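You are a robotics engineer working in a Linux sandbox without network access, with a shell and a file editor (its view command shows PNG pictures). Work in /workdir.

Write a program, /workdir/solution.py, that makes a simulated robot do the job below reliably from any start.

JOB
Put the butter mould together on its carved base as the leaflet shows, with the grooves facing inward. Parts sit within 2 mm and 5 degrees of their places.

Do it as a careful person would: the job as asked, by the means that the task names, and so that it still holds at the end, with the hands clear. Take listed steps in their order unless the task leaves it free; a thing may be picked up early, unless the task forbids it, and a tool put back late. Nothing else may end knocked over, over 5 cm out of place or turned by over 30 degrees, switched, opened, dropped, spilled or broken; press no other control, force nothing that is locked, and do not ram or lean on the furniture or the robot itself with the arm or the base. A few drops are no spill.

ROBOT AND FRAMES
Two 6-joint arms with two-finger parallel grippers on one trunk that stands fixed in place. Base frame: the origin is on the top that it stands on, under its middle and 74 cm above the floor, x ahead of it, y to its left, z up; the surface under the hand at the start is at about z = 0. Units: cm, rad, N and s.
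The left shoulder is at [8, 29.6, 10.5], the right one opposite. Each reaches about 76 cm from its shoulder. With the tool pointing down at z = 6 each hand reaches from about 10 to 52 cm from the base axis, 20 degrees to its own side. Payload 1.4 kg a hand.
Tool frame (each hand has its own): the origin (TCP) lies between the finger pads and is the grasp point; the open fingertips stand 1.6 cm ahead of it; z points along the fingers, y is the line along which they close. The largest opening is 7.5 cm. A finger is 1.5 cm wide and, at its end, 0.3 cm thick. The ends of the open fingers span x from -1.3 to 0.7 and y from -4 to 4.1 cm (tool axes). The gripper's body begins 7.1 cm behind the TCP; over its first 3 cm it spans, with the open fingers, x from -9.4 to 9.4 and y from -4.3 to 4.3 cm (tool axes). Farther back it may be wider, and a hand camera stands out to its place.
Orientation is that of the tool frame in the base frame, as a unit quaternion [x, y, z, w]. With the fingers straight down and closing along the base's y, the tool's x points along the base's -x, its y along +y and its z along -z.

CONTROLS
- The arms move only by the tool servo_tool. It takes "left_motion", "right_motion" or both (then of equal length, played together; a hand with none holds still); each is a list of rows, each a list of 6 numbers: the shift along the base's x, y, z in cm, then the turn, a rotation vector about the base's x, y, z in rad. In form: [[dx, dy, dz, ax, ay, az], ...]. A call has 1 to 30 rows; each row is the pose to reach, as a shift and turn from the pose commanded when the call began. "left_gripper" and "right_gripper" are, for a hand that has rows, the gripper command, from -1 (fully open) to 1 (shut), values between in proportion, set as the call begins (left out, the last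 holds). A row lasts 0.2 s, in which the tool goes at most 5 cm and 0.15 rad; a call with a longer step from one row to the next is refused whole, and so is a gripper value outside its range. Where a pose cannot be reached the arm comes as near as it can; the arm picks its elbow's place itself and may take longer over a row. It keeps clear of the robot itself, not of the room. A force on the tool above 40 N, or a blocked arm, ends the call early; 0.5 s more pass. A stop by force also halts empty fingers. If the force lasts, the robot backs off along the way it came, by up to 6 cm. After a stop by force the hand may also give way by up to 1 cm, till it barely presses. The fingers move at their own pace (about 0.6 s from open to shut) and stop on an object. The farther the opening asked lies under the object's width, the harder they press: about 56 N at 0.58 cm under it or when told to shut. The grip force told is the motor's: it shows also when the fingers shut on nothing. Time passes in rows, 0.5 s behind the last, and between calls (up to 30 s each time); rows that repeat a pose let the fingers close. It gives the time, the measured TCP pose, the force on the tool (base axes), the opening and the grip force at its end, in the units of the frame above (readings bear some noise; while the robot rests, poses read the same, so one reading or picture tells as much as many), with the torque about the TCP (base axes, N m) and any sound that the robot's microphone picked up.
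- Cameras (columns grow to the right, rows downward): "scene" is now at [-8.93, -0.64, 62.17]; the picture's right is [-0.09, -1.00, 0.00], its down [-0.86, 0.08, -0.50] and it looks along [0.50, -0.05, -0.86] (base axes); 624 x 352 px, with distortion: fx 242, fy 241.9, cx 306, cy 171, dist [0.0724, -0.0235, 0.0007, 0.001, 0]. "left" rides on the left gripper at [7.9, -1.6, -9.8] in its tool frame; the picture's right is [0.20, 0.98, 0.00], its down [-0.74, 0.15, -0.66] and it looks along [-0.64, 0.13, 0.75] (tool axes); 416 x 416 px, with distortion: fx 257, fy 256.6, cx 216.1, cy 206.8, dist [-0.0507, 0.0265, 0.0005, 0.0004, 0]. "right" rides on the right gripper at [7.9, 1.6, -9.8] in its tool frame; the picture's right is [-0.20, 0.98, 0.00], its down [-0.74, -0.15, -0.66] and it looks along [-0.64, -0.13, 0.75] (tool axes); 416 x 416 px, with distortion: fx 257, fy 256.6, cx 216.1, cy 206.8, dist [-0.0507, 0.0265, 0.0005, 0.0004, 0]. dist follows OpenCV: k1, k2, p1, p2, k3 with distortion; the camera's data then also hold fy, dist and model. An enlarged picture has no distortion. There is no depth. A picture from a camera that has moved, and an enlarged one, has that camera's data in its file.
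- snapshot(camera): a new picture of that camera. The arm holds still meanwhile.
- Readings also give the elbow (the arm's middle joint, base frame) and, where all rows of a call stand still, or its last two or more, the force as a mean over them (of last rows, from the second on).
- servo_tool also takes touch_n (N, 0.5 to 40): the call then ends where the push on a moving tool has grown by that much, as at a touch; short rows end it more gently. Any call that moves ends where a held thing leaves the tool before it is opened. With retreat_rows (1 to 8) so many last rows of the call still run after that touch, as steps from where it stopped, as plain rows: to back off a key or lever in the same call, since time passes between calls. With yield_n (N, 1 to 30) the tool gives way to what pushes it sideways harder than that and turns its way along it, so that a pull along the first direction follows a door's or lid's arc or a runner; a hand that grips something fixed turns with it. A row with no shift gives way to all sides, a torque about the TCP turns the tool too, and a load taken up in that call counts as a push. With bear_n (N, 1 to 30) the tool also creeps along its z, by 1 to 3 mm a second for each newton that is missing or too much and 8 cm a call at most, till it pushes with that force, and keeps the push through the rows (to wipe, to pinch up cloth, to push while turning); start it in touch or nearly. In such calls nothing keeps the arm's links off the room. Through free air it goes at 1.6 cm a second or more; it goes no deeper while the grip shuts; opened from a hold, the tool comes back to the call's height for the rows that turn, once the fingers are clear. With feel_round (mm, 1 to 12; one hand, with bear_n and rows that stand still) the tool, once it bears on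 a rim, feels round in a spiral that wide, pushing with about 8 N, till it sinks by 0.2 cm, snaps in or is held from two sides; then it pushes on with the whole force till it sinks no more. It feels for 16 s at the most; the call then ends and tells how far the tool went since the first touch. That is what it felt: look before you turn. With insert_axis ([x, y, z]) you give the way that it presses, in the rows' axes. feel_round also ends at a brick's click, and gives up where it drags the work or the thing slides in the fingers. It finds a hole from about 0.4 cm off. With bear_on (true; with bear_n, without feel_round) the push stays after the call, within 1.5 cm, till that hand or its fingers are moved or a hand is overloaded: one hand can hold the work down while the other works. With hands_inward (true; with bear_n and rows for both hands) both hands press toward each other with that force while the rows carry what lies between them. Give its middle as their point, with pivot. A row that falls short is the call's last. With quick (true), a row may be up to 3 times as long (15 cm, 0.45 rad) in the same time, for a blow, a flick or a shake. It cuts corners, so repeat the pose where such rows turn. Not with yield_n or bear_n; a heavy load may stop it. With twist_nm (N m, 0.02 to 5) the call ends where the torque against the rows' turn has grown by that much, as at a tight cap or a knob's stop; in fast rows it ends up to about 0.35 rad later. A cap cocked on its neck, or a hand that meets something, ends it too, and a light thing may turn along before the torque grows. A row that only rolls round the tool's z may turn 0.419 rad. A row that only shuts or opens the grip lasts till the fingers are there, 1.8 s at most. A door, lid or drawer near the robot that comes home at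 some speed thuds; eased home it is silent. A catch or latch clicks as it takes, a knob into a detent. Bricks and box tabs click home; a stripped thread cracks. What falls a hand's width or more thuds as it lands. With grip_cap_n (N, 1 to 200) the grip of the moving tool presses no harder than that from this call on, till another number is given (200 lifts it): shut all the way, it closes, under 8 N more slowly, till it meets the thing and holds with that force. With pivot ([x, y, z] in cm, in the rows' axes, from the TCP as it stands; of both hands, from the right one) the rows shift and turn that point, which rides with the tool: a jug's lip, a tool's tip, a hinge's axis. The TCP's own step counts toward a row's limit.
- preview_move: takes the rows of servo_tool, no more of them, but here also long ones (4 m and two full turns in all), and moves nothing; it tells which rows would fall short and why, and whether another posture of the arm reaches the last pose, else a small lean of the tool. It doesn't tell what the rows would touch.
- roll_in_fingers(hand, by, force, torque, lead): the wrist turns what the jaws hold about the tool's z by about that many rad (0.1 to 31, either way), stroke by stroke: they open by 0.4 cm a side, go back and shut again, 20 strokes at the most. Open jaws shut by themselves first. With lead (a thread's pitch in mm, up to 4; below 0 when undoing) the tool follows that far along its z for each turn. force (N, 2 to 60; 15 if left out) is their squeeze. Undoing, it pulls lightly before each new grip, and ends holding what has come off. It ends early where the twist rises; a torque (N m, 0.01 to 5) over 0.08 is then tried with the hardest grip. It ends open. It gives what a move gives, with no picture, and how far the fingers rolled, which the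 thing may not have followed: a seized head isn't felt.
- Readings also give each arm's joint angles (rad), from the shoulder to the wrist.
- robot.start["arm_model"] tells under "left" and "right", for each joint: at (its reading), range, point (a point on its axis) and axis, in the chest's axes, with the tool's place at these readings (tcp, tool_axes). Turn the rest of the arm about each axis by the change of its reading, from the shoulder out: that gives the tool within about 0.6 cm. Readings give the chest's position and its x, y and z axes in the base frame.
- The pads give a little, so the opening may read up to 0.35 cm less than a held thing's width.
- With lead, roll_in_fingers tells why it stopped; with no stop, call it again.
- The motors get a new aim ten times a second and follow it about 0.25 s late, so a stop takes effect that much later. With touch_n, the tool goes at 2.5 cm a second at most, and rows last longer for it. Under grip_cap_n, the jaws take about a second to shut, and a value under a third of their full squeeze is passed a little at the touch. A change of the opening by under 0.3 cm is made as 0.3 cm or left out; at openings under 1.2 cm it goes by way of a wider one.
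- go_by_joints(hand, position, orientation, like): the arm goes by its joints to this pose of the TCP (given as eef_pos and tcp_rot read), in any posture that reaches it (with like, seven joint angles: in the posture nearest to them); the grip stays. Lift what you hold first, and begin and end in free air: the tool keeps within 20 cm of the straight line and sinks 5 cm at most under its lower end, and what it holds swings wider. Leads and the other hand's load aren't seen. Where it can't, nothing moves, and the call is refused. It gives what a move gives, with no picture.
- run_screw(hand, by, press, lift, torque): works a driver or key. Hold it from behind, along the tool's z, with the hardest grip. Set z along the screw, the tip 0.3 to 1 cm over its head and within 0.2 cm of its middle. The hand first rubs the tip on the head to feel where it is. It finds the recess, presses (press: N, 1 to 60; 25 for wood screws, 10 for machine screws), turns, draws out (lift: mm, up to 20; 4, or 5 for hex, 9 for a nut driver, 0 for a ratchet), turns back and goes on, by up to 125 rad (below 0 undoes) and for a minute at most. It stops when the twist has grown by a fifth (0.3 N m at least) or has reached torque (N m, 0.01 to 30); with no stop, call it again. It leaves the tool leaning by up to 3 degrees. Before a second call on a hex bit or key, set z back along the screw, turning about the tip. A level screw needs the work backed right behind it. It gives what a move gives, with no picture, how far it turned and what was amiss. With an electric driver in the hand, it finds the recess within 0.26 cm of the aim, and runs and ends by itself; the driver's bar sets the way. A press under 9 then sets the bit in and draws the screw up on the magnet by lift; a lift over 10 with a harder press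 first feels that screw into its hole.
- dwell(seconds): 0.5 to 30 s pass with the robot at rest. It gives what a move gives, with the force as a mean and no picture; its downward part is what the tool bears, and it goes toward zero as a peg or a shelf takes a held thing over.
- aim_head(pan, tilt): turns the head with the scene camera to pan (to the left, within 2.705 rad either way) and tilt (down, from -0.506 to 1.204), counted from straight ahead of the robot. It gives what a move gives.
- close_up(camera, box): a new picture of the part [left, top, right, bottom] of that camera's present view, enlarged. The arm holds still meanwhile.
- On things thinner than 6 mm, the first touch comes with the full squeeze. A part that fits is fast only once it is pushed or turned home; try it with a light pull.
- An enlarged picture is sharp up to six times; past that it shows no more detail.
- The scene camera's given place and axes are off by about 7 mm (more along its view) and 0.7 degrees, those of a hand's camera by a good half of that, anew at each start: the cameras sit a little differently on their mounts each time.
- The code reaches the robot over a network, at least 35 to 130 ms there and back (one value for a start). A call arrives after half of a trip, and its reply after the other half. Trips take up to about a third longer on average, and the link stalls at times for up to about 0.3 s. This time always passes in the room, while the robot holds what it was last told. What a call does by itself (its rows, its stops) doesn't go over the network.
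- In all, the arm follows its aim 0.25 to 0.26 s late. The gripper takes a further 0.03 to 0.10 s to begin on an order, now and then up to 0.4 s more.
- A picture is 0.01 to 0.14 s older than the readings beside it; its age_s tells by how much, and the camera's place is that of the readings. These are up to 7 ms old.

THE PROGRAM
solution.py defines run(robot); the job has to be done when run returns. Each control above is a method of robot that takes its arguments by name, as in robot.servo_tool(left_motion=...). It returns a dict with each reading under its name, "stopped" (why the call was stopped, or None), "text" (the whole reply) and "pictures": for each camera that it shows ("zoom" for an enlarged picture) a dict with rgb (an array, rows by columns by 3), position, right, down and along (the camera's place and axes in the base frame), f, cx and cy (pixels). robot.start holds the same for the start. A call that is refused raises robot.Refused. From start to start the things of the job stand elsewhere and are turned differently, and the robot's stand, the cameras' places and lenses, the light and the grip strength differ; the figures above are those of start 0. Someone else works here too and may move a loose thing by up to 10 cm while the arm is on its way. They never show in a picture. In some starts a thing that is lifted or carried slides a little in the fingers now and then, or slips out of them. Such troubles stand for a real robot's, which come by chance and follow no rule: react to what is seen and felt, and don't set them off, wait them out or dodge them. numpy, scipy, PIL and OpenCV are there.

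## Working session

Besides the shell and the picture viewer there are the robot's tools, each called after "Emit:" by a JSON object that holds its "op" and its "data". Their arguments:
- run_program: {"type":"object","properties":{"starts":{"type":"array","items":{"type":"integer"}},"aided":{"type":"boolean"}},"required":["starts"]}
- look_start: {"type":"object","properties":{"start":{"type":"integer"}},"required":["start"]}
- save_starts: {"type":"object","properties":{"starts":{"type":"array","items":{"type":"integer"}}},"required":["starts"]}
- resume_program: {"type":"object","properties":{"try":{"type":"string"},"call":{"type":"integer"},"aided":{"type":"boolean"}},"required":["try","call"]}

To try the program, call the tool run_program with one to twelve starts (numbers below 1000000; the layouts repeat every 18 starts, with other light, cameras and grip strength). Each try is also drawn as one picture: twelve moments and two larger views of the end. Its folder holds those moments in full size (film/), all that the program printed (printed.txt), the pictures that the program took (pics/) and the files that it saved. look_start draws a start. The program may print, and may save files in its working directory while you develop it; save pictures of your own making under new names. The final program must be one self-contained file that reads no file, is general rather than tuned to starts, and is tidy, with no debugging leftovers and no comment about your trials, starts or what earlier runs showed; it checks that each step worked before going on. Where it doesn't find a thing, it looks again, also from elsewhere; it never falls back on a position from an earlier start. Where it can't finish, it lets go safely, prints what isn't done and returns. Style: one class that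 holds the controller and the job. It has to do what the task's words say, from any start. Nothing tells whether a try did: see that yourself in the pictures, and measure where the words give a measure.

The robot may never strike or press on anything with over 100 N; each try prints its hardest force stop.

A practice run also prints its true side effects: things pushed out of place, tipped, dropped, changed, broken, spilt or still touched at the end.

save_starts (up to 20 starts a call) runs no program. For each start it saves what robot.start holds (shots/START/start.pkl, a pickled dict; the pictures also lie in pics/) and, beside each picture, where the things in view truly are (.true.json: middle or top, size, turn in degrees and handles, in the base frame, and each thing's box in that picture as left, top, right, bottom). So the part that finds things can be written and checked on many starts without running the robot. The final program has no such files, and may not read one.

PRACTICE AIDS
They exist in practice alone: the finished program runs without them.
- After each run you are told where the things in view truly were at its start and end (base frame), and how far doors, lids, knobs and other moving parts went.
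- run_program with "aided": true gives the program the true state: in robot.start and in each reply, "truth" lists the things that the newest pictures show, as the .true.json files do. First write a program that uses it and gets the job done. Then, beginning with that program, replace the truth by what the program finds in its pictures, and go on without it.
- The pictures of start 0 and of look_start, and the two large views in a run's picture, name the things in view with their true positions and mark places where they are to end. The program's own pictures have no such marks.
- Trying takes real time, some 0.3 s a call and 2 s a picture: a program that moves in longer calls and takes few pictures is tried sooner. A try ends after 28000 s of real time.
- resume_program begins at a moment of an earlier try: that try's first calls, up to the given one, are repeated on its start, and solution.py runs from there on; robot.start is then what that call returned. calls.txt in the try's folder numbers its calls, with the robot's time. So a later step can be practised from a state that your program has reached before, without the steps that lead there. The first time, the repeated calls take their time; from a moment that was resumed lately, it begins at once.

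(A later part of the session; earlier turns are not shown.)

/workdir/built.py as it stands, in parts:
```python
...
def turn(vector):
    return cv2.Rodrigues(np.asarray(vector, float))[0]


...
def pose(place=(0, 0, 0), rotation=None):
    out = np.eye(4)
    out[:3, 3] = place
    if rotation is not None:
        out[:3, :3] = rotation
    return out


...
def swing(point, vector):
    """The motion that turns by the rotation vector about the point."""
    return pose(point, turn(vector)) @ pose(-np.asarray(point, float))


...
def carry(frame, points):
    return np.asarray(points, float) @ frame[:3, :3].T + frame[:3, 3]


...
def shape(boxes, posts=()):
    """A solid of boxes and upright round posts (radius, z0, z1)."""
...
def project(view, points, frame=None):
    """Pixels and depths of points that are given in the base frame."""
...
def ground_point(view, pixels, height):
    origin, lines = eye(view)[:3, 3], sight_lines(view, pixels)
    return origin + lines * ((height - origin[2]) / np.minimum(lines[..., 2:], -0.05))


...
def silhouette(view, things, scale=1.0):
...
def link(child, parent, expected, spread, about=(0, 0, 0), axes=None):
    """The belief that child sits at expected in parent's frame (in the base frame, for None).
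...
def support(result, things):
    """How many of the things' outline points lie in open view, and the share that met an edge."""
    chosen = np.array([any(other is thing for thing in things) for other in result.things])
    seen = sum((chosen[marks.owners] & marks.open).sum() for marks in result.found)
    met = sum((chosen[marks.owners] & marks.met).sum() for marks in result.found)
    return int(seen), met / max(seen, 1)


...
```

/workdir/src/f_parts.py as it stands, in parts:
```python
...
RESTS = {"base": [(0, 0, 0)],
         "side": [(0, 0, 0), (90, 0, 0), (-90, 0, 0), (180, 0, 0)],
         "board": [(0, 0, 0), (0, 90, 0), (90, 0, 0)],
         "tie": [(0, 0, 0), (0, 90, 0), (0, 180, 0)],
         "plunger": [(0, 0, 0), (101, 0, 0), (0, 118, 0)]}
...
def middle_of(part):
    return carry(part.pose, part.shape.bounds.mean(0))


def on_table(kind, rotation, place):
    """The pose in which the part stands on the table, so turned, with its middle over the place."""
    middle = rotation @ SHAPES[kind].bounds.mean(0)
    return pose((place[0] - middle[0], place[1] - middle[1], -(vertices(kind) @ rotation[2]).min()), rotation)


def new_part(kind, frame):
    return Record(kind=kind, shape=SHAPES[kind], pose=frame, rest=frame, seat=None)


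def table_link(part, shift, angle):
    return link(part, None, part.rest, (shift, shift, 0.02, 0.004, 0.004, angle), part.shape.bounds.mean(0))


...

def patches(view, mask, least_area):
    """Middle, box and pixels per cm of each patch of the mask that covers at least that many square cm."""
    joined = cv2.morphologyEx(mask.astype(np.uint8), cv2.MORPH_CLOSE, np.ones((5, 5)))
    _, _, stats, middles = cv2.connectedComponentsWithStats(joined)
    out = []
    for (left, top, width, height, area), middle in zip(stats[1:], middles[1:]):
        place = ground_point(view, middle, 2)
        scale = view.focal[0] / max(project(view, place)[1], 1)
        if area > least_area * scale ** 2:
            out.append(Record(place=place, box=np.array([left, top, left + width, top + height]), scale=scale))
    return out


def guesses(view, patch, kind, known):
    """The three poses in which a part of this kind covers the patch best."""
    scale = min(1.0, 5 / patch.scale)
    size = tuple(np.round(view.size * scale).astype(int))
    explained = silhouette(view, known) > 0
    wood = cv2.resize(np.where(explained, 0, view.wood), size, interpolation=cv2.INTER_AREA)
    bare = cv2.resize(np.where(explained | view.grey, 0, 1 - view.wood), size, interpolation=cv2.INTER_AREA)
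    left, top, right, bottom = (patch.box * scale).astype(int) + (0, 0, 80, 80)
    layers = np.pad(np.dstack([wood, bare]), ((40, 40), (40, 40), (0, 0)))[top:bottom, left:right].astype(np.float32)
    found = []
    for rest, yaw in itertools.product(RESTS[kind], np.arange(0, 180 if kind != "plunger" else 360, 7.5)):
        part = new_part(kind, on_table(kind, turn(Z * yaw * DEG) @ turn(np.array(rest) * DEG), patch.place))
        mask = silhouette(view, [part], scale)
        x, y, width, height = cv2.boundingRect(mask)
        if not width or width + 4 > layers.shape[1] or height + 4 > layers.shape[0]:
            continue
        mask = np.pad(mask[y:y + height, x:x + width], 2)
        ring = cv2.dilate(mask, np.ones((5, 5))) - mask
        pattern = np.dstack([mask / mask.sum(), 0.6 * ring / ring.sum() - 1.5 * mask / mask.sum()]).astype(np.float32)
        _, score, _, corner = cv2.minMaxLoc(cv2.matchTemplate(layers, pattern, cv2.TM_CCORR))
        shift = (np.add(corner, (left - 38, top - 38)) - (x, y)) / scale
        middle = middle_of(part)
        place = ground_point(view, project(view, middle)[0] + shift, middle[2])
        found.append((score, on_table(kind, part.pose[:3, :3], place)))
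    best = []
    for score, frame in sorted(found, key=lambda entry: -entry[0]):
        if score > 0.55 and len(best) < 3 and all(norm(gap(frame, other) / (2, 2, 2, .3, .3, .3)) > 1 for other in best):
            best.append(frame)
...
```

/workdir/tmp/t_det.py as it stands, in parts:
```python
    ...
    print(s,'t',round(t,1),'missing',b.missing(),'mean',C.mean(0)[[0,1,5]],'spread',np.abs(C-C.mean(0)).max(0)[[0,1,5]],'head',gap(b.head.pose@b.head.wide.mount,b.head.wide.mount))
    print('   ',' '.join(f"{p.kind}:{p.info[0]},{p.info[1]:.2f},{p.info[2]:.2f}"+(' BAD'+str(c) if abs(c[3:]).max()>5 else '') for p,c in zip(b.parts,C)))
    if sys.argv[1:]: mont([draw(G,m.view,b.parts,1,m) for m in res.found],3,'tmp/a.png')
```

View /workdir/tmp/a.png

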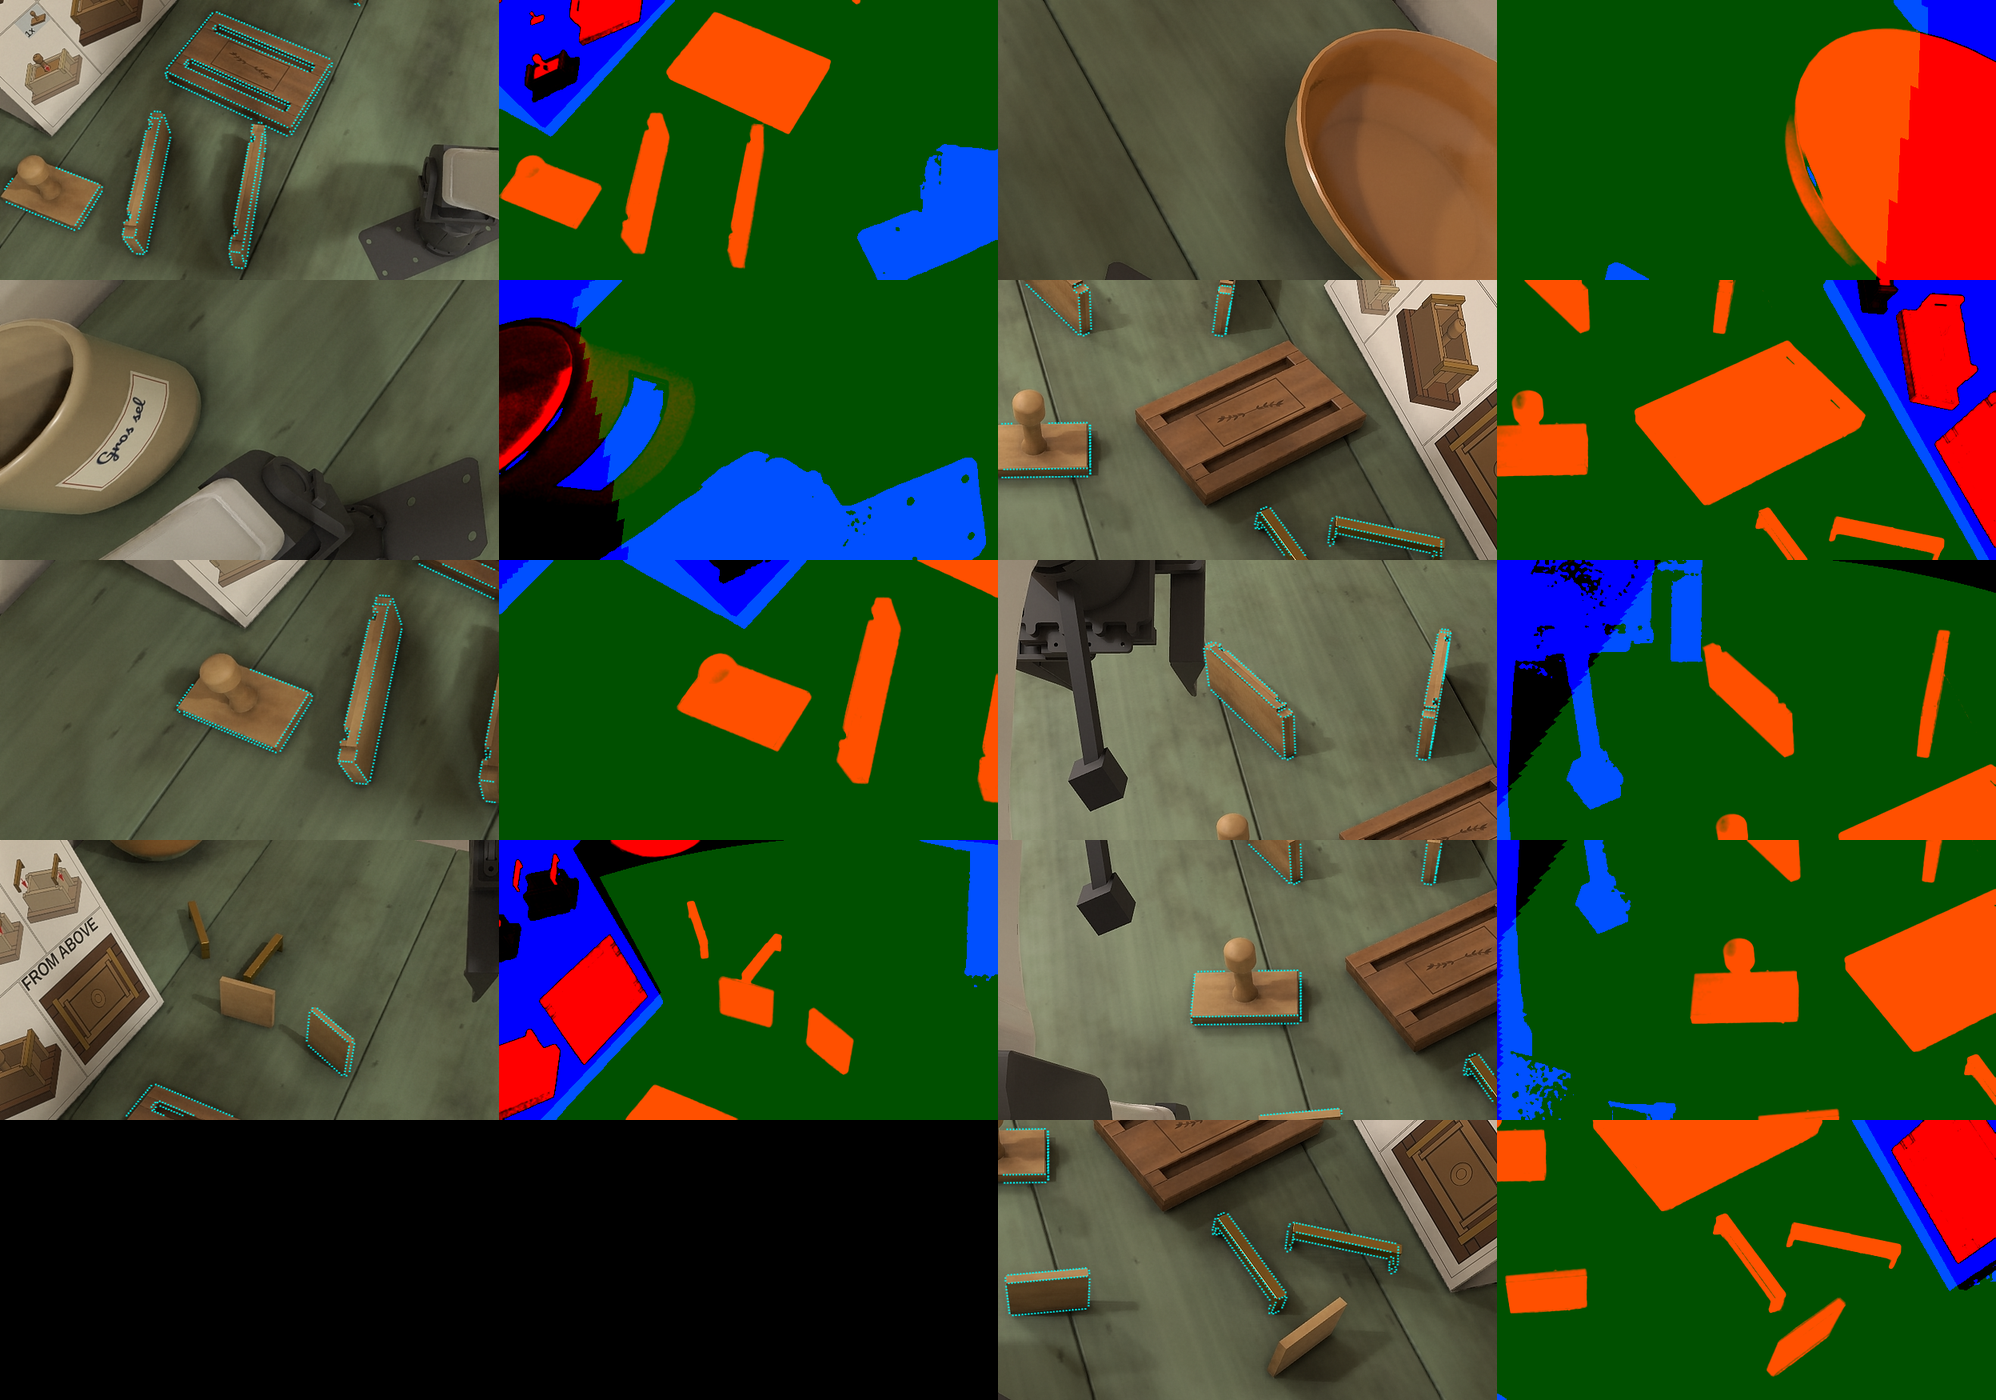

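```bash
cd /workdir && python3 - <<'E'
s=open('/workdir/src/f_parts.py').read()
a=s.index('def patches(')
s=s[:a]+'''def patches(view, mask, least_area):
    """The patches of the mask that cover at least that many square cm; scale is in pixels per cm."""
    joined = cv2.morphologyEx(mask.astype(np.uint8), cv2.MORPH_CLOSE, np.ones((5, 5)))
    count, labels, stats, middles = cv2.connectedComponentsWithStats(joined)
    out = []
    for label in range(1, count):
        left, top, width, height, area = stats[label]
        place = ground_point(view, middles[label], 2)
        scale = view.focal[0] / max(project(view, place)[1], 1)
        if area > least_area * scale ** 2:
            out.append(Record(place=place, box=np.array([left, top, left + width, top + height]), scale=scale,
                              mask=labels == label, area=area / scale ** 2))
    return out


def guesses(view, patch, kind, rest, known):
    """The two poses in which a part of this kind, resting that way, covers the patch best."""
    scale = min(1.0, 5 / patch.scale)
    size = tuple(np.round(view.size * scale).astype(int))
    bare = np.where((silhouette(view, known) > 0) | view.grey, 0, 1 - view.wood)
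    layers = cv2.resize(np.dstack([patch.mask, bare]).astype(np.float32), size, interpolation=cv2.INTER_AREA)
    left, top, right, bottom = (patch.box * scale).astype(int) + (0, 0, 80, 80)
    layers = np.pad(layers, ((40, 40), (40, 40), (0, 0)))[top:bottom, left:right]
    found = []
    for yaw in np.arange(0, 180 if kind != "plunger" and rest == (0, 0, 0) else 360, 7.5):
        part = new_part(kind, on_table(kind, turn(Z * yaw * DEG) @ turn(np.array(rest) * DEG), patch.place))
        mask = silhouette(view, [part], scale)
        x, y, width, height = cv2.boundingRect(mask)
        if not width or width + 4 > layers.shape[1] or height + 4 > layers.shape[0]:
            continue
        mask = np.pad(mask[y:y + height, x:x + width], 2)
        ring = cv2.dilate(mask, np.ones((5, 5))) - mask
        pattern = np.dstack([mask / mask.sum(), 0.5 * ring / ring.sum() - mask / mask.sum()]).astype(np.float32)
        _, score, _, corner = cv2.minMaxLoc(cv2.matchTemplate(layers, pattern, cv2.TM_CCORR))
        shift = (np.add(corner, (left - 38, top - 38)) - (x, y)) / scale
        middle = middle_of(part)
        place = ground_point(view, project(view, middle)[0] + shift, middle[2])
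        found.append((score, yaw, on_table(kind, part.pose[:3, :3], place)))
    found = sorted((entry for entry in found if entry[0] > 0.5), key=lambda entry: -entry[0])
    others = [entry for entry in found if 20 < (entry[1] - found[0][1]) % 180 < 160 and entry[0] > 0.85 * found[0][0]]
    return [entry[2] for entry in found[:1] + others[:1]]


def spot(view, patch, kinds, known):
    """The part of one of these kinds whose edges and outline match the patch best, or None."""
    best, most = None, 3.0
    unexplained = ~view.grey & (silhouette(view, known) == 0)
    for kind, rest in [(kind, rest) for kind in kinds for rest in RESTS[kind]]:
        for frame, angle in itertools.product(guesses(view, patch, kind, rest, known), (0, np.pi)[:1 + (kind == "side")]):
            part = new_part(kind, swing(carry(frame, SHAPES[kind].bounds.mean(0)), Z * angle) @ frame)
            result = fit([view], known + [part], [table_link(part, 1, 0.2, 0.6)], (8, 5, 3, 2), 4)
            seen, part.share = support(result, [part])
            inside = (cv2.erode(silhouette(view, [part]), np.ones((3, 3))) > 0) & unexplained
            if not inside.any() or part.share < 0.5:
                continue
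            brass = np.median((view.yellow - view.red)[inside]) > 0
            merit = seen * (part.share - 0.5) * 4 / patch.scale + (5 * view.wood[inside] - 4).sum() / patch.scale ** 2 / 2
            merit *= (1.0 if rest == (0, 0, 0) else 0.85) * (1.0 if brass == (kind == "tie") else 0.5)
            part.info = (seen, round(part.share, 2), round(view.wood[inside].mean(), 2), np.median((view.yellow - view.red)[inside]))
            if merit > most:
                height = middle_of(new_part(kind, frame))[2]
                place = ground_point(view, project(view, middle_of(part))[0], height)
                part.pose = part.rest = on_table(kind, levelled(part.pose, part.rest), place)
                best, most = part, merit
    return best
'''
s=s.replace('''def table_link(part, shift, angle):
    return link(part, None, part.rest, (shift, shift, 0.02, 0.004, 0.004, angle), part.shape.bounds.mean(0))
''','''def levelled(frame, rest):
    """The rotation of the rest pose, turned about the vertical to match the frame."""
    return turn(Z * gap(frame, rest)[5]) @ rest[:3, :3]


def table_link(part, shift, angle, rise=0.02):
    return link(part, None, part.rest, (shift, shift, rise, 0.004, 0.004, angle), part.shape.bounds.mean(0))
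''').replace("(-90, 0, 0), (180, 0, 0)]","(-90, 0, 0)]")
open('/workdir/src/f_parts.py','w').write(s)
s=open('/workdir/tmp/t_det.py').read()
s=s.replace("{p.info[2]:.2f}","{p.info[2]:.2f},{p.info[3]:.2f}")
open('/workdir/tmp/t_det.py','w').write(s)
E
time python3 tmp/t_det.py
```

```text
3 t 13.6 missing [] mean [-1.84  1.04  0.45] spread [0.2  0.14 0.43] head [-0.94  0.21  0.52  0.   -0.01 -0.  ]
    board:80,0.99,0.99,-0.10 side:149,0.97,1.00,-0.13 board:72,0.96,0.97,-0.13 tie:60,0.90,0.95,0.25 base:406,0.86,0.98,-0.25 side:145,0.84,0.98,-0.16 plunger:75,0.68,0.98,-0.16 tie:50,0.60,0.91,0.21
7 t 15.0 missing [] mean [ 1.64 -0.34 -0.7 ] spread [0.41 0.27 0.57] head [-0.73 -0.54  1.58  0.01  0.   -0.  ]
    side:152,0.98,0.98,-0.11 board:99,0.94,0.96,-0.05 tie:122,0.93,0.97,0.29 board:106,0.93,0.98,-0.11 tie:125,0.91,0.96,0.29 side:151,0.86,0.98,-0.12 plunger:134,0.81,0.94,-0.14 base:554,0.69,0.99,-0.24
9 t 15.8 missing [] mean [-0.17  1.11 -0.08] spread [0.06 0.06 0.4 ] head [-0.1   0.23 -0.16 -0.01 -0.    0.  ]
    board:105,1.00,0.98,-0.13 board:113,1.00,0.98,-0.12 tie:119,0.92,0.97,0.29 plunger:144,0.87,0.98,-0.14 side:242,0.81,0.99,-0.14 base:586,0.79,0.99,-0.25 side:240,0.77,0.99,-0.14 tie:77,0.75,0.93,0.25
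0 t 16.3 missing [] mean [-1.46 -0.65  0.09] spread [0.07 0.13 0.24] head [ 0.1  -0.24 -0.58  0.01 -0.   -0.  ]
    plunger:96,1.00,0.97,-0.15 side:194,0.99,0.96,-0.13 side:147,0.97,0.98,-0.15 tie:85,0.96,0.98,0.32 board:93,0.92,0.97,-0.12 board:86,0.92,0.99,-0.11 tie:93,0.90,0.99,0.31 base:395,0.89,0.98,-0.25
1 t 11.9 missing [] mean [-0.59 -0.11  0.43] spread [0.15 0.23 0.63] head [-0.52 -0.14 -0.25  0.   -0.01  0.  ]
    plunger:93,1.00,0.97,-0.15 board:98,1.00,0.99,-0.08 tie:139,0.99,1.00,0.32 board:115,0.95,0.99,-0.12 side:135,0.93,0.99,-0.13 tie:113,0.92,0.99,0.34 side:124,0.90,0.99,-0.14 base:562,0.87,0.99,-0.26
11 t 17.4 missing [] mean [-0.45  0.5   0.14] spread [0.13 0.08 0.52] head [-0.02  0.01 -0.15 -0.   -0.   -0.  ]
    tie:85,1.00,0.99,0.25 board:86,0.99,1.00,-0.11 tie:63,0.98,1.00,0.22 plunger:126,0.94,0.97,-0.16 side:189,0.90,1.00,-0.14 board:77,0.84,0.99,-0.14 base:539,0.83,0.98,-0.24 side:194,0.82,0.99,-0.15
12 t 14.3 missing [] mean [-0.12 -0.2  -0.42] spread [0.28 0.17 0.54] head [-0.43 -0.08  0.65 -0.   -0.    0.  ]
    board:88,0.99,0.99,-0.05 side:129,0.97,0.99,-0.11 board:96,0.96,1.00,-0.04 side:113,0.95,0.98,-0.12 base:476,0.88,1.00,-0.23 tie:111,0.80,0.88,0.25 plunger:65,0.72,0.97,-0.14 tie:67,0.61,0.98,0.28
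16 t 12.0 missing [] mean [ 0.07 -0.05  0.29] spread [0.15 0.24 0.54] head [-0.57 -0.45  0.46  0.01 -0.   -0.  ]
    board:104,1.00,0.99,-0.09 tie:140,0.99,0.98,0.27 board:95,0.99,0.97,-0.08 plunger:102,0.98,0.97,-0.14 side:140,0.98,0.99,-0.12 side:134,0.88,0.96,-0.14 base:550,0.88,0.99,-0.24 tie:103,0.85,0.97,0.23
2 t 13.0 missing [] mean [0.88 0.4  1.24] spread [0.55 0.43 0.49] head [ 0.83 -0.25 -0.95 -0.    0.01  0.  ]
    board:61,1.00,0.99,-0.13 tie:64,1.00,1.00,0.24 tie:72,0.99,0.98,0.30 side:180,0.95,0.96,-0.15 side:151,0.93,0.98,-0.14 board:65,0.86,0.98,-0.12 base:425,0.85,0.98,-0.24 plunger:126,0.76,0.97,-0.14
4 t 13.2 missing [] mean [ 0.26 -0.05  0.41] spread [0.18 0.16 0.74] head [-0.04  0.23  0.44 -0.01  0.    0.  ]
    board:65,1.00,0.99,-0.12 tie:92,1.00,0.98,0.30 plunger:103,1.00,0.97,-0.16 board:74,1.00,0.97,-0.13 side:190,0.97,0.99,-0.14 side:191,0.96,0.99,-0.13 base:456,0.89,0.98,-0.25 tie:57,0.81,0.96,0.27
6 t 16.6 missing [] mean [ 0.15 -0.24 -0.21] spread [0.17 0.14 0.38] head [ 0.21  0.   -0.88 -0.   -0.    0.  ]
    plunger:135,1.00,0.97,-0.14 tie:85,0.95,0.99,0.29 board:79,0.95,0.99,-0.13 side:178,0.93,0.98,-0.14 tie:105,0.92,0.98,0.26 side:187,0.90,0.93,-0.13 board:73,0.88,1.00,-0.12 base:547,0.83,0.99,-0.25
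real	2m49.099s
user	2m38.688s
sys	0m0.933s
```

```bash
cd /workdir && wc -l src/*.py && cat src/a_math.py src/b_shapes.py src/c_vision.py
```

```text
   84 src/a_math.py
   60 src/b_shapes.py
  280 src/c_vision.py
  113 src/d_arm.py
   88 src/e_room.py
  109 src/f_parts.py
   42 src/g_hand.py
  180 src/m_core.py
   80 src/n_survey.py
 1036 total
"""Assembles the butter mould in the leaflet's order: sides, end boards, ties, plunger.

Lengths are in cm, angles in rad, poses are 4 x 4 matrices. The parts are found by fitting
their known shapes to the pictures, and the same fit tells where each hand truly is.
"""
import itertools
from types import SimpleNamespace as Record

import cv2
import numpy as np
from scipy.optimize import least_squares
from scipy.sparse.csgraph import dijkstra
from scipy.spatial.transform import Rotation

DEG = np.pi / 180
X, Y, Z = np.eye(3)


# ---------------------------------------------------------------- poses

def turn(vector):
    return cv2.Rodrigues(np.asarray(vector, float))[0]


def turn_of(rotation):
    return Rotation.from_matrix(rotation).as_rotvec()


def pose(place=(0, 0, 0), rotation=None):
    out = np.eye(4)
    out[:3, 3] = place
    if rotation is not None:
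        out[:3, :3] = rotation
    return out


def flat_pose(x, y, z, yaw):
    return pose((x, y, z), turn(Z * yaw))


def swing(point, vector):
    """The motion that turns by the rotation vector about the point."""
    return pose(point, turn(vector)) @ pose(-np.asarray(point, float))


def inverse(frame):
    return np.linalg.inv(frame)


def carry(frame, points):
    return np.asarray(points, float) @ frame[:3, :3].T + frame[:3, 3]


def nudge(frame, step):
    """The frame, shifted by step[:3] and turned about its own origin by step[3:], in base axes."""
    return pose(frame[:3, 3] + step[:3], turn(step[3:]) @ frame[:3, :3])


def gap(goal, frame):
    """The step that nudges frame onto goal."""
    return np.r_[goal[:3, 3] - frame[:3, 3], turn_of(goal[:3, :3] @ frame[:3, :3].T)]


def blend(first, second, share):
    return nudge(first, gap(second, first) * share)


def lifted(frame, height):
    return pose(Z * height) @ frame


def lever(arm):
    """The matrix that turns a step of a body into the step of its point at that offset."""
    out = np.eye(6)
    out[:3, 3:] = np.cross(arm, np.eye(3))
    return out


def norm(v):
    return float(np.linalg.norm(v))


def unit(v):
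    return v / (np.linalg.norm(v, axis=-1, keepdims=True) + 1e-12)


# ---------------------------------------------------------------- shapes

def mirrored(boxes, axis):
    """The boxes (x0, x1, y0, y1, z0, z1) together with their mirror images along the axis."""
    flipped = [list(box) for box in boxes]
    for box in flipped:
        box[2 * axis:2 * axis + 2] = -box[2 * axis + 1], -box[2 * axis]
    return boxes + flipped


def creases(boxes):
    """The straight edges of a union of boxes, as pairs of end points."""
    cuts = [np.unique(boxes[:, :, axis].round(4)) for axis in range(3)]
    middles = np.stack(np.meshgrid(*[(c[1:] + c[:-1]) / 2 for c in cuts], indexing="ij"), -1)[..., None, :]
    filled = np.pad(((middles > boxes[:, 0]) & (middles < boxes[:, 1])).all(-1).any(-1), 1)
    edges = []
    for a, b, c in ((0, 1, 2), (1, 2, 0), (2, 0, 1)):
        cells = filled.transpose(a, b, c).astype(int)
        code = cells[:, :-1, :-1] + 2 * cells[:, 1:, :-1] + 4 * cells[:, :-1, 1:] + 8 * cells[:, 1:, 1:]
        code[np.isin(code, (3, 5, 10, 12, 15))] = 0
        for j, k in zip(*np.nonzero(code.any(0))):
            ends = np.flatnonzero(np.diff(code[:, j, k]))
            for i0, i1 in zip(ends, ends[1:]):
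                if code[i0 + 1, j, k]:
                    edge = np.zeros((2, 3))
                    edge[:, a], edge[:, b], edge[:, c] = (cuts[a][i0], cuts[a][i1]), cuts[b][j], cuts[c][k]
                    edges.append(edge)
    return np.array(edges)


def corners(box):
    return np.array(list(itertools.product(*box.T)))


def shape(boxes, posts=()):
    """A solid of boxes and upright round posts (radius, z0, z1)."""
    sharp = np.array(boxes, float).reshape(-1, 3, 2).transpose(0, 2, 1)
    solid = np.array(list(sharp) + [[(-r, -r, z0), (r, r, z1)] for r, z0, z1 in posts])
    ring = np.array([turn(Z * a) @ X for a in np.arange(10) * np.pi / 5])
    hulls = [corners(box) for box in sharp]
    hulls += [np.r_[ring * r + Z * z0, ring * r + Z * z1] for r, z0, z1 in posts]
    bounds = np.array([solid[:, 0].min(0), solid[:, 1].max(0)])
    return Record(boxes=solid, sharp=len(sharp), edges=creases(sharp), hulls=hulls, bounds=bounds)


def block(frame, *boxes):
    return Record(pose=frame, shape=shape(boxes))


SHAPES = {
    "base": shape([(-9.8, 9.8, -6.4, 6.4, 0, 1.4), (-9.8, 9.8, -2.92, 2.92, 0, 2.2)]
                  + mirrored([(-9.8, 9.8, 4.48, 6.4, 0, 2.2)], 1) + mirrored([(8.08, 9.8, -6.4, 6.4, 0, 2.2)], 0)),
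    "side": shape([(-8, 8, -0.7, 0.18, 0, 5.8), (-6.8, 6.8, -0.7, 0.18, 0, 6.2), (-5.32, 5.32, -0.7, 0.7, 0, 6.2)]
                  + mirrored([(6.28, 6.8, -0.7, 0.7, 0, 6.2), (6.28, 8, -0.7, 0.7, 0, 5.8)], 0)),
    "board": shape([(-0.4, 0.4, -3.45, 3.45, 0, 5.4)]),
    "tie": shape([(-0.55, 0.55, -4.85, 4.85, 1.55, 2.6)] + mirrored([(-0.55, 0.55, 4.46, 4.85, 0, 2.6)], 1)),
    "plunger": shape([(-5.32, 5.32, -2.92, 2.92, 0, 1.25)], [(0.9, 1.25, 5.6), (1.5, 5.6, 8.4)]),
}


# ---------------------------------------------------------------- pictures

GAMMA = 2.2
TABLE_TINT = np.array([-0.02, 0.3])


def ramp(value, low, high):
    return np.clip((value - low) / (high - low), 0, 1)


def camera_pose(picture):
    axes = np.array([picture["right"], picture["down"], picture["along"]]).T
    return pose(picture["position"], Rotation.from_matrix(axes).as_matrix())


def chroma(rgb, blur):
    smooth = cv2.GaussianBlur(rgb.astype(np.float32), (0, 0), blur) + 4
    return np.log(smooth[..., 0] / smooth[..., 1]), np.log(smooth[..., 1] / smooth[..., 2])


def table_tint(rgb, tint):
    """The chroma of the green table top in this picture, sought from a first guess."""
    samples = np.dstack(chroma(rgb, 2))[::4, ::4].reshape(-1, 2)
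    samples = samples[samples[:, 1] - samples[:, 0] > 0.14]
    for radius in (0.2, 0.12, 0.08):
        close = samples[np.linalg.norm(samples - tint, axis=1) < radius]
        if len(close) > 300:
            tint = np.median(close, 0)
    return tint


def make_view(picture, carrier, mount, tint):
    """A picture, ready for fitting. Its camera rides on carrier; tint is the table's chroma."""
    rgb = picture["rgb"].astype(np.float32)
    red, yellow = chroma(rgb, 0.8)
    red, yellow = red - tint[0], yellow - tint[1]
    wood = ramp(red + 0.25 * np.clip(yellow, 0, 0.6), 0.17, 0.33) * ramp(yellow, -0.04, 0.06)
    grey = cv2.GaussianBlur(yellow, (0, 0), 1.2) < -0.09
    linear = (rgb / 255) ** GAMMA
    warmth = linear[..., 0] - np.exp(GAMMA * tint[0]) * linear[..., 1]
    layers = np.dstack([linear.mean(2), warmth, wood, grey]).astype(np.float32)
    return Record(rgb=picture["rgb"], layers=layers, wood=wood, grey=grey, red=red, yellow=yellow,
                  carrier=carrier, mount=mount, size=np.array(rgb.shape[1::-1]),
                  focal=np.array([picture["f"], picture.get("fy", picture["f"])]),
                  centre=np.array([picture["cx"], picture["cy"]]),
                  lens=np.array(picture.get("dist", np.zeros(5)), float))


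def eye(view):
    return view.carrier.pose @ view.mount


def project(view, points, frame=None):
    """Pixels and depths of points that are given in the base frame."""
    frame = eye(view) if frame is None else frame
    local = (points - frame[:3, 3]) @ frame[:3, :3]
    flat = local[..., :2] / np.maximum(local[..., 2:], 0.5)
    if view.lens.any():
        k1, k2, p1, p2, k3 = view.lens
        x, y = flat[..., 0], flat[..., 1]
        r2 = np.minimum(x * x + y * y, 3.0)
        scale = 1 + r2 * (k1 + r2 * (k2 + r2 * k3))
        flat = np.stack([x * scale + 2 * p1 * x * y + p2 * (r2 + 2 * x * x),
                         y * scale + 2 * p2 * x * y + p1 * (r2 + 2 * y * y)], -1)
    return flat * view.focal + view.centre, local[..., 2]


def sight_lines(view, pixels):
    """Base-frame directions through the pixels, scaled to a depth of one."""
    flat = (np.asarray(pixels, float) - view.centre) / view.focal
    if view.lens.any():
        flat = cv2.undistortPoints(flat.reshape(-1, 1, 2), np.eye(3), view.lens).reshape(flat.shape)
    return np.concatenate([flat, np.ones(flat.shape[:-1] + (1,))], -1) @ eye(view)[:3, :3].T


def ground_point(view, pixels, height):
    origin, lines = eye(view)[:3, 3], sight_lines(view, pixels)
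    return origin + lines * ((height - origin[2]) / np.minimum(lines[..., 2:], -0.05))


def in_frame(view, pixels, margin=0):
    return ((pixels > margin) & (pixels < view.size - 1 - margin)).all(-1)


def silhouette(view, things, scale=1.0):
    mask = np.zeros(np.round(view.size[::-1] * scale).astype(int), np.uint8)
    frame = eye(view)
    for thing in things:
        for hull in thing.shape.hulls:
            pixels, depth = project(view, carry(thing.pose, hull), frame)
            if depth.min() > 1:
                spots = np.clip(((pixels + 0.5) * scale - 0.5) * 8, -3e4, 3e4).round().astype(np.int32)
                cv2.fillConvexPoly(mask, cv2.convexHull(spots), 1, cv2.LINE_8, 3)
    return mask


def cast(origin, lines, things, shrink=0.0):
    """For each line: the depth, thing and flat face that it meets first (-1: none or round)."""
    depth = np.full(len(lines), np.inf)
    owner, face = np.full(len(lines), -1), np.full(len(lines), -1)
    for index, thing in enumerate(things):
        rotation = thing.pose[:3, :3]
        start, ways = (origin - thing.pose[:3, 3]) @ rotation, lines @ rotation
        ways = 1 / np.where(np.abs(ways) < 1e-9, 1e-9, ways)
        low, high = (thing.shape.bounds[0] - start) * ways, (thing.shape.bounds[1] - start) * ways
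        near = np.flatnonzero(np.minimum(low, high).max(1) < np.maximum(low, high).min(1))
        if not len(near):
            continue
        boxes = thing.shape.boxes
        low = (boxes[:, 0] + shrink - start) * ways[near, None]
        high = (boxes[:, 1] - shrink - start) * ways[near, None]
        entries = np.minimum(low, high)
        entry = entries.max(2)
        entry = np.where((entry < np.maximum(low, high).min(2)) & (entry > 0), entry, np.inf)
        first, rows = entry.argmin(1), np.arange(len(near))
        axis = entries[rows, first].argmax(1)
        level = boxes[first, (ways[near, axis] < 0).astype(int), axis]
        label = np.where(first < thing.shape.sharp, axis + 3 * np.round(level * 20 + 1000).astype(int), -1)
        closer = entry[rows, first] < depth[near]
        hit = near[closer]
        depth[hit], owner[hit], face[hit] = entry[rows, first][closer], index, label[closer]
    return depth, owner, face


def outline(view, things, spacing):
    """Points along the visible edges of the things, with what lies to either side of them."""
    frame = eye(view)
    local, ways, owners, lines = [], [], [], []
    for index, thing in enumerate(things):
        edges = thing.shape.edges
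        pixels, depth = project(view, carry(thing.pose, edges), frame)
        length = np.linalg.norm(pixels[:, 1] - pixels[:, 0], axis=1)
        counts = np.where(depth.max(1) > 2, np.minimum(length / spacing, 150), 0).astype(int)
        line = np.repeat(np.arange(len(edges)), counts)
        share = (np.arange(len(line)) - (np.cumsum(counts) - counts)[line] + 1) / (counts[line] + 1)
        span = edges[line, 1] - edges[line, 0]
        local.append(edges[line, 0] + span * share[:, None])
        ways.append(unit(span) @ thing.pose[:3, :3].T)
        owners.append(np.full(len(line), index))
        lines.append(line)
    points = np.concatenate([carry(thing.pose, own) for thing, own in zip(things, local)])
    local, ways, owners, lines = map(np.concatenate, (local, ways, owners, lines))
    pixels, depth = project(view, points, frame)
    keep = np.flatnonzero(in_frame(view, pixels, 4) & (depth > 2))
    keep = keep[cast(frame[:3, 3], points[keep] - frame[:3, 3], things, 0.003)[0] > 0.999]
    local, points, ways, owners, lines, pixels = (a[keep] for a in (local, points, ways, owners, lines, pixels))
    along = unit(project(view, points + 0.01 * ways, frame)[0] - pixels)
    across = along[:, ::-1] * [1, -1]
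    probes = pixels[:, None] + across[:, None] * np.array([-3.0, -0.6, 0.6, 3.0])[:, None]
    owner, face = np.zeros((2, 0, 4), int)
    if len(pixels):
        _, owner, face = cast(frame[:3, 3], sight_lines(view, probes.reshape(-1, 2)), things)
        owner, face = owner.reshape(-1, 4), face.reshape(-1, 4)
    label = owner * 100000 + face
    rim = (owner[:, :2] < 0).all(1).astype(int) - (owner[:, 2:] < 0).all(1)
    wide = (label[:, 0] == label[:, 1]) & (label[:, 2] == label[:, 3])
    rounded = ((owner >= 0) & (face < 0)).any(1)
    usable = (label[:, 1] != label[:, 2]) & ~rounded & ((rim != 0) | wide)
    crisp = np.where(wide, 1, 0.3) * np.where(points[:, 2] < 0.12, 0.15, 1)
    return Record(view=view, local=local[usable], owners=owners[usable], lines=lines[usable], pixels=pixels[usable],
                  along=along[usable], across=across[usable], rim=rim[usable], crisp=crisp[usable])


def find_edges(marks, reach):
    """Adds to each outline point the three clearest edges within reach pixels across it."""
    step = 0.5 if reach < 7 else 1.0
    offsets = np.arange(-reach - 3, reach + 3.01, step)
    slides = np.linspace(-3, 3, 5)
    grid = (marks.pixels[:, None, None] + marks.across[:, None, None] * offsets[:, None]
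            + marks.along[:, None, None] * slides[:, None, None]).reshape(len(marks.pixels), -1, 2).astype(np.float32)
    profile = cv2.remap(marks.view.layers, grid[..., 0], grid[..., 1], cv2.INTER_LINEAR,
                        borderMode=cv2.BORDER_REPLICATE).reshape(len(grid), len(slides), -1, 4).mean(1)
    light, warmth, wood, grey = (np.ascontiguousarray(profile[..., k]) for k in range(4))
    taps = np.arange(-3, 3.01, step)
    slope = taps * np.exp(-taps ** 2 / 1.6)
    slope = (slope / slope[slope > 0].sum())[None].astype(np.float32)
    box = np.full((1, len(taps)), 1 / len(taps), np.float32)
    level = GAMMA * (cv2.filter2D(light, -1, box) ** (1 / GAMMA) + 0.06) ** GAMMA
    woody, hidden = cv2.filter2D(wood, -1, box), cv2.filter2D(grey, -1, box) > 0.12
    rim = marks.rim[:, None]
    change = np.where(rim != 0, rim * cv2.filter2D(warmth, -1, slope) * 2, np.abs(cv2.filter2D(light, -1, slope)))
    trust = np.where(rim != 0, ramp(rim * cv2.filter2D(wood, -1, slope), 0.03, 0.25), ramp(woody, 0.4, 0.7))
    inner = np.abs(offsets[1:-1]) <= reach
    left, mid, right = change[:, :-2], change[:, 1:-1], change[:, 2:]
    strength = ramp(mid / level[:, 1:-1], 0.02, 0.16) * trust[:, 1:-1]
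    strength *= (mid > left) & (mid >= right) & inner & ~hidden[:, 1:-1]
    place = offsets[1:-1] + step * 0.5 * (right - left) / np.maximum(2 * mid - left - right, 1e-6)
    best = np.argsort(-strength, 1)[:, :3]
    marks.strength = np.take_along_axis(strength, best, 1)
    marks.offsets = np.where(marks.strength > 0, np.take_along_axis(place, best, 1), 1e3)
    marks.open = ~hidden[:, len(offsets) // 2]
    return marks


# ---------------------------------------------------------------- fitting

def link(child, parent, expected, spread, about=(0, 0, 0), axes=None):
    """The belief that child sits at expected in parent's frame (in the base frame, for None).

    spread is a 6 x 6 covariance or six standard deviations, for shifts of the child's point about
    and turns round it. It counts in the given axes of the parent's frame.
    """
    spread = np.asarray(spread, float)
    weight = np.diag(1 / spread) if spread.ndim == 1 else np.linalg.inv(np.linalg.cholesky(spread))
    if axes is not None:
        weight = weight @ np.kron(np.eye(2), axes.T)
    return Record(child=child, parent=parent, expected=expected, weight=weight @ lever(expected[:3, :3] @ about))


def link_terms(links, slots):
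    size = 6 * len(slots)
    matrix, vector = np.eye(size) * 1e-6, np.zeros(size)
    for bond in links:
        parent = np.eye(4) if bond.parent is None else bond.parent.pose
        goal = parent @ bond.expected
        weight = bond.weight @ np.kron(np.eye(2), parent[:3, :3].T)
        slope = np.zeros((6, size))
        if id(bond.child) in slots:
            slope[:, slots[id(bond.child)]] = weight
        if id(bond.parent) in slots:
            slope[:, slots[id(bond.parent)]] = -weight @ lever(goal[:3, 3] - parent[:3, 3])
        error = weight @ gap(bond.child.pose, goal)
        matrix += slope.T @ slope
        vector -= slope.T @ error
        bond.strain = norm(error)
    return matrix, vector


def edge_terms(marks, things, slots, slack):
    """Normal equations of one picture; edges more than about slack pixels off count little."""
    view, frame = marks.view, eye(marks.view)
    frames = np.array([thing.pose for thing in things])[marks.owners]
    points = np.einsum("nij,nj->ni", frames[:, :3, :3], marks.local) + frames[:, :3, 3]
    pixels, depth = project(view, points, frame)
    misses = marks.offsets - ((pixels - marks.pixels) * marks.across).sum(1)[:, None]
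    merit = marks.strength / (1 + (misses / slack) ** 2) ** 2
    rows, pick = np.arange(len(points)), merit.argmax(1)
    marks.miss, marks.merit = misses[rows, pick], merit[rows, pick]
    marks.met = marks.open & (marks.merit > 0.03) & (np.abs(marks.miss) < 1 + 0.05 * view.focal[0] / depth)
    across = marks.across * view.focal
    flat = ((points - frame[:3, 3]) @ frame[:3, :2]) / depth[:, None]
    push = np.c_[across, -(across * flat).sum(1)] / depth[:, None] @ frame[:3, :3].T
    slope = np.zeros((len(points), 6 * len(slots)))
    for index, thing in enumerate(things):
        own = marks.owners == index
        if id(thing) in slots and own.any():
            slope[own, slots[id(thing)]] = np.c_[push[own], np.cross(points[own] - thing.pose[:3, 3], push[own])]
    if id(view.carrier) in slots:
        slope[:, slots[id(view.carrier)]] -= np.c_[push, np.cross(points - view.carrier.pose[:3, 3], push)]
    _, group, members = np.unique(marks.owners * 1000 + marks.lines, return_inverse=True, return_counts=True)
    shared = (0.02 * view.focal[0] / depth) ** 2 + 0.15 ** 2
    weight = marks.merit * marks.crisp / (0.3 * slack ** 2 + 0.5 * shared * members[group])
    return slope.T @ (slope * weight[:, None]), slope.T @ (weight * np.where(weight > 0, marks.miss, 0))


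def fit(views, things, links, reaches, spacing=7):
    """Moves the links' children (things and camera carriers) till the things' edges meet the pictures'."""
    slots = {id(bond.child): slice(6 * k, 6 * k + 6) for k, bond in enumerate(links)}
    for reach in reaches:
        found = [outline(view, things, spacing) for view in views]
        found = [find_edges(marks, reach) for marks in found if len(marks.pixels)]
        for slack in (0.7 * reach, 0.5 * reach, 0.35 * reach, 0.35 * reach):
            matrix, vector = link_terms(links, slots)
            for marks in found:
                more, pull = edge_terms(marks, things, slots, max(slack, 0.8))
                matrix, vector = matrix + more, vector + pull
            step = np.linalg.solve(matrix, vector)
            for bond in links:
                bond.child.pose = nudge(bond.child.pose, step[slots[id(bond.child)]])
    return Record(found=found, things=things, links=links, covariance=np.linalg.inv(matrix), slots=slots)


def support(result, things):
    """How many of the things' outline points lie in open view, and the share that met an edge."""
    chosen = np.array([any(other is thing for thing in things) for other in result.things])
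    seen = sum((chosen[marks.owners] & marks.open).sum() for marks in result.found)
    met = sum((chosen[marks.owners] & marks.met).sum() for marks in result.found)
    return int(seen), met / max(seen, 1)
```

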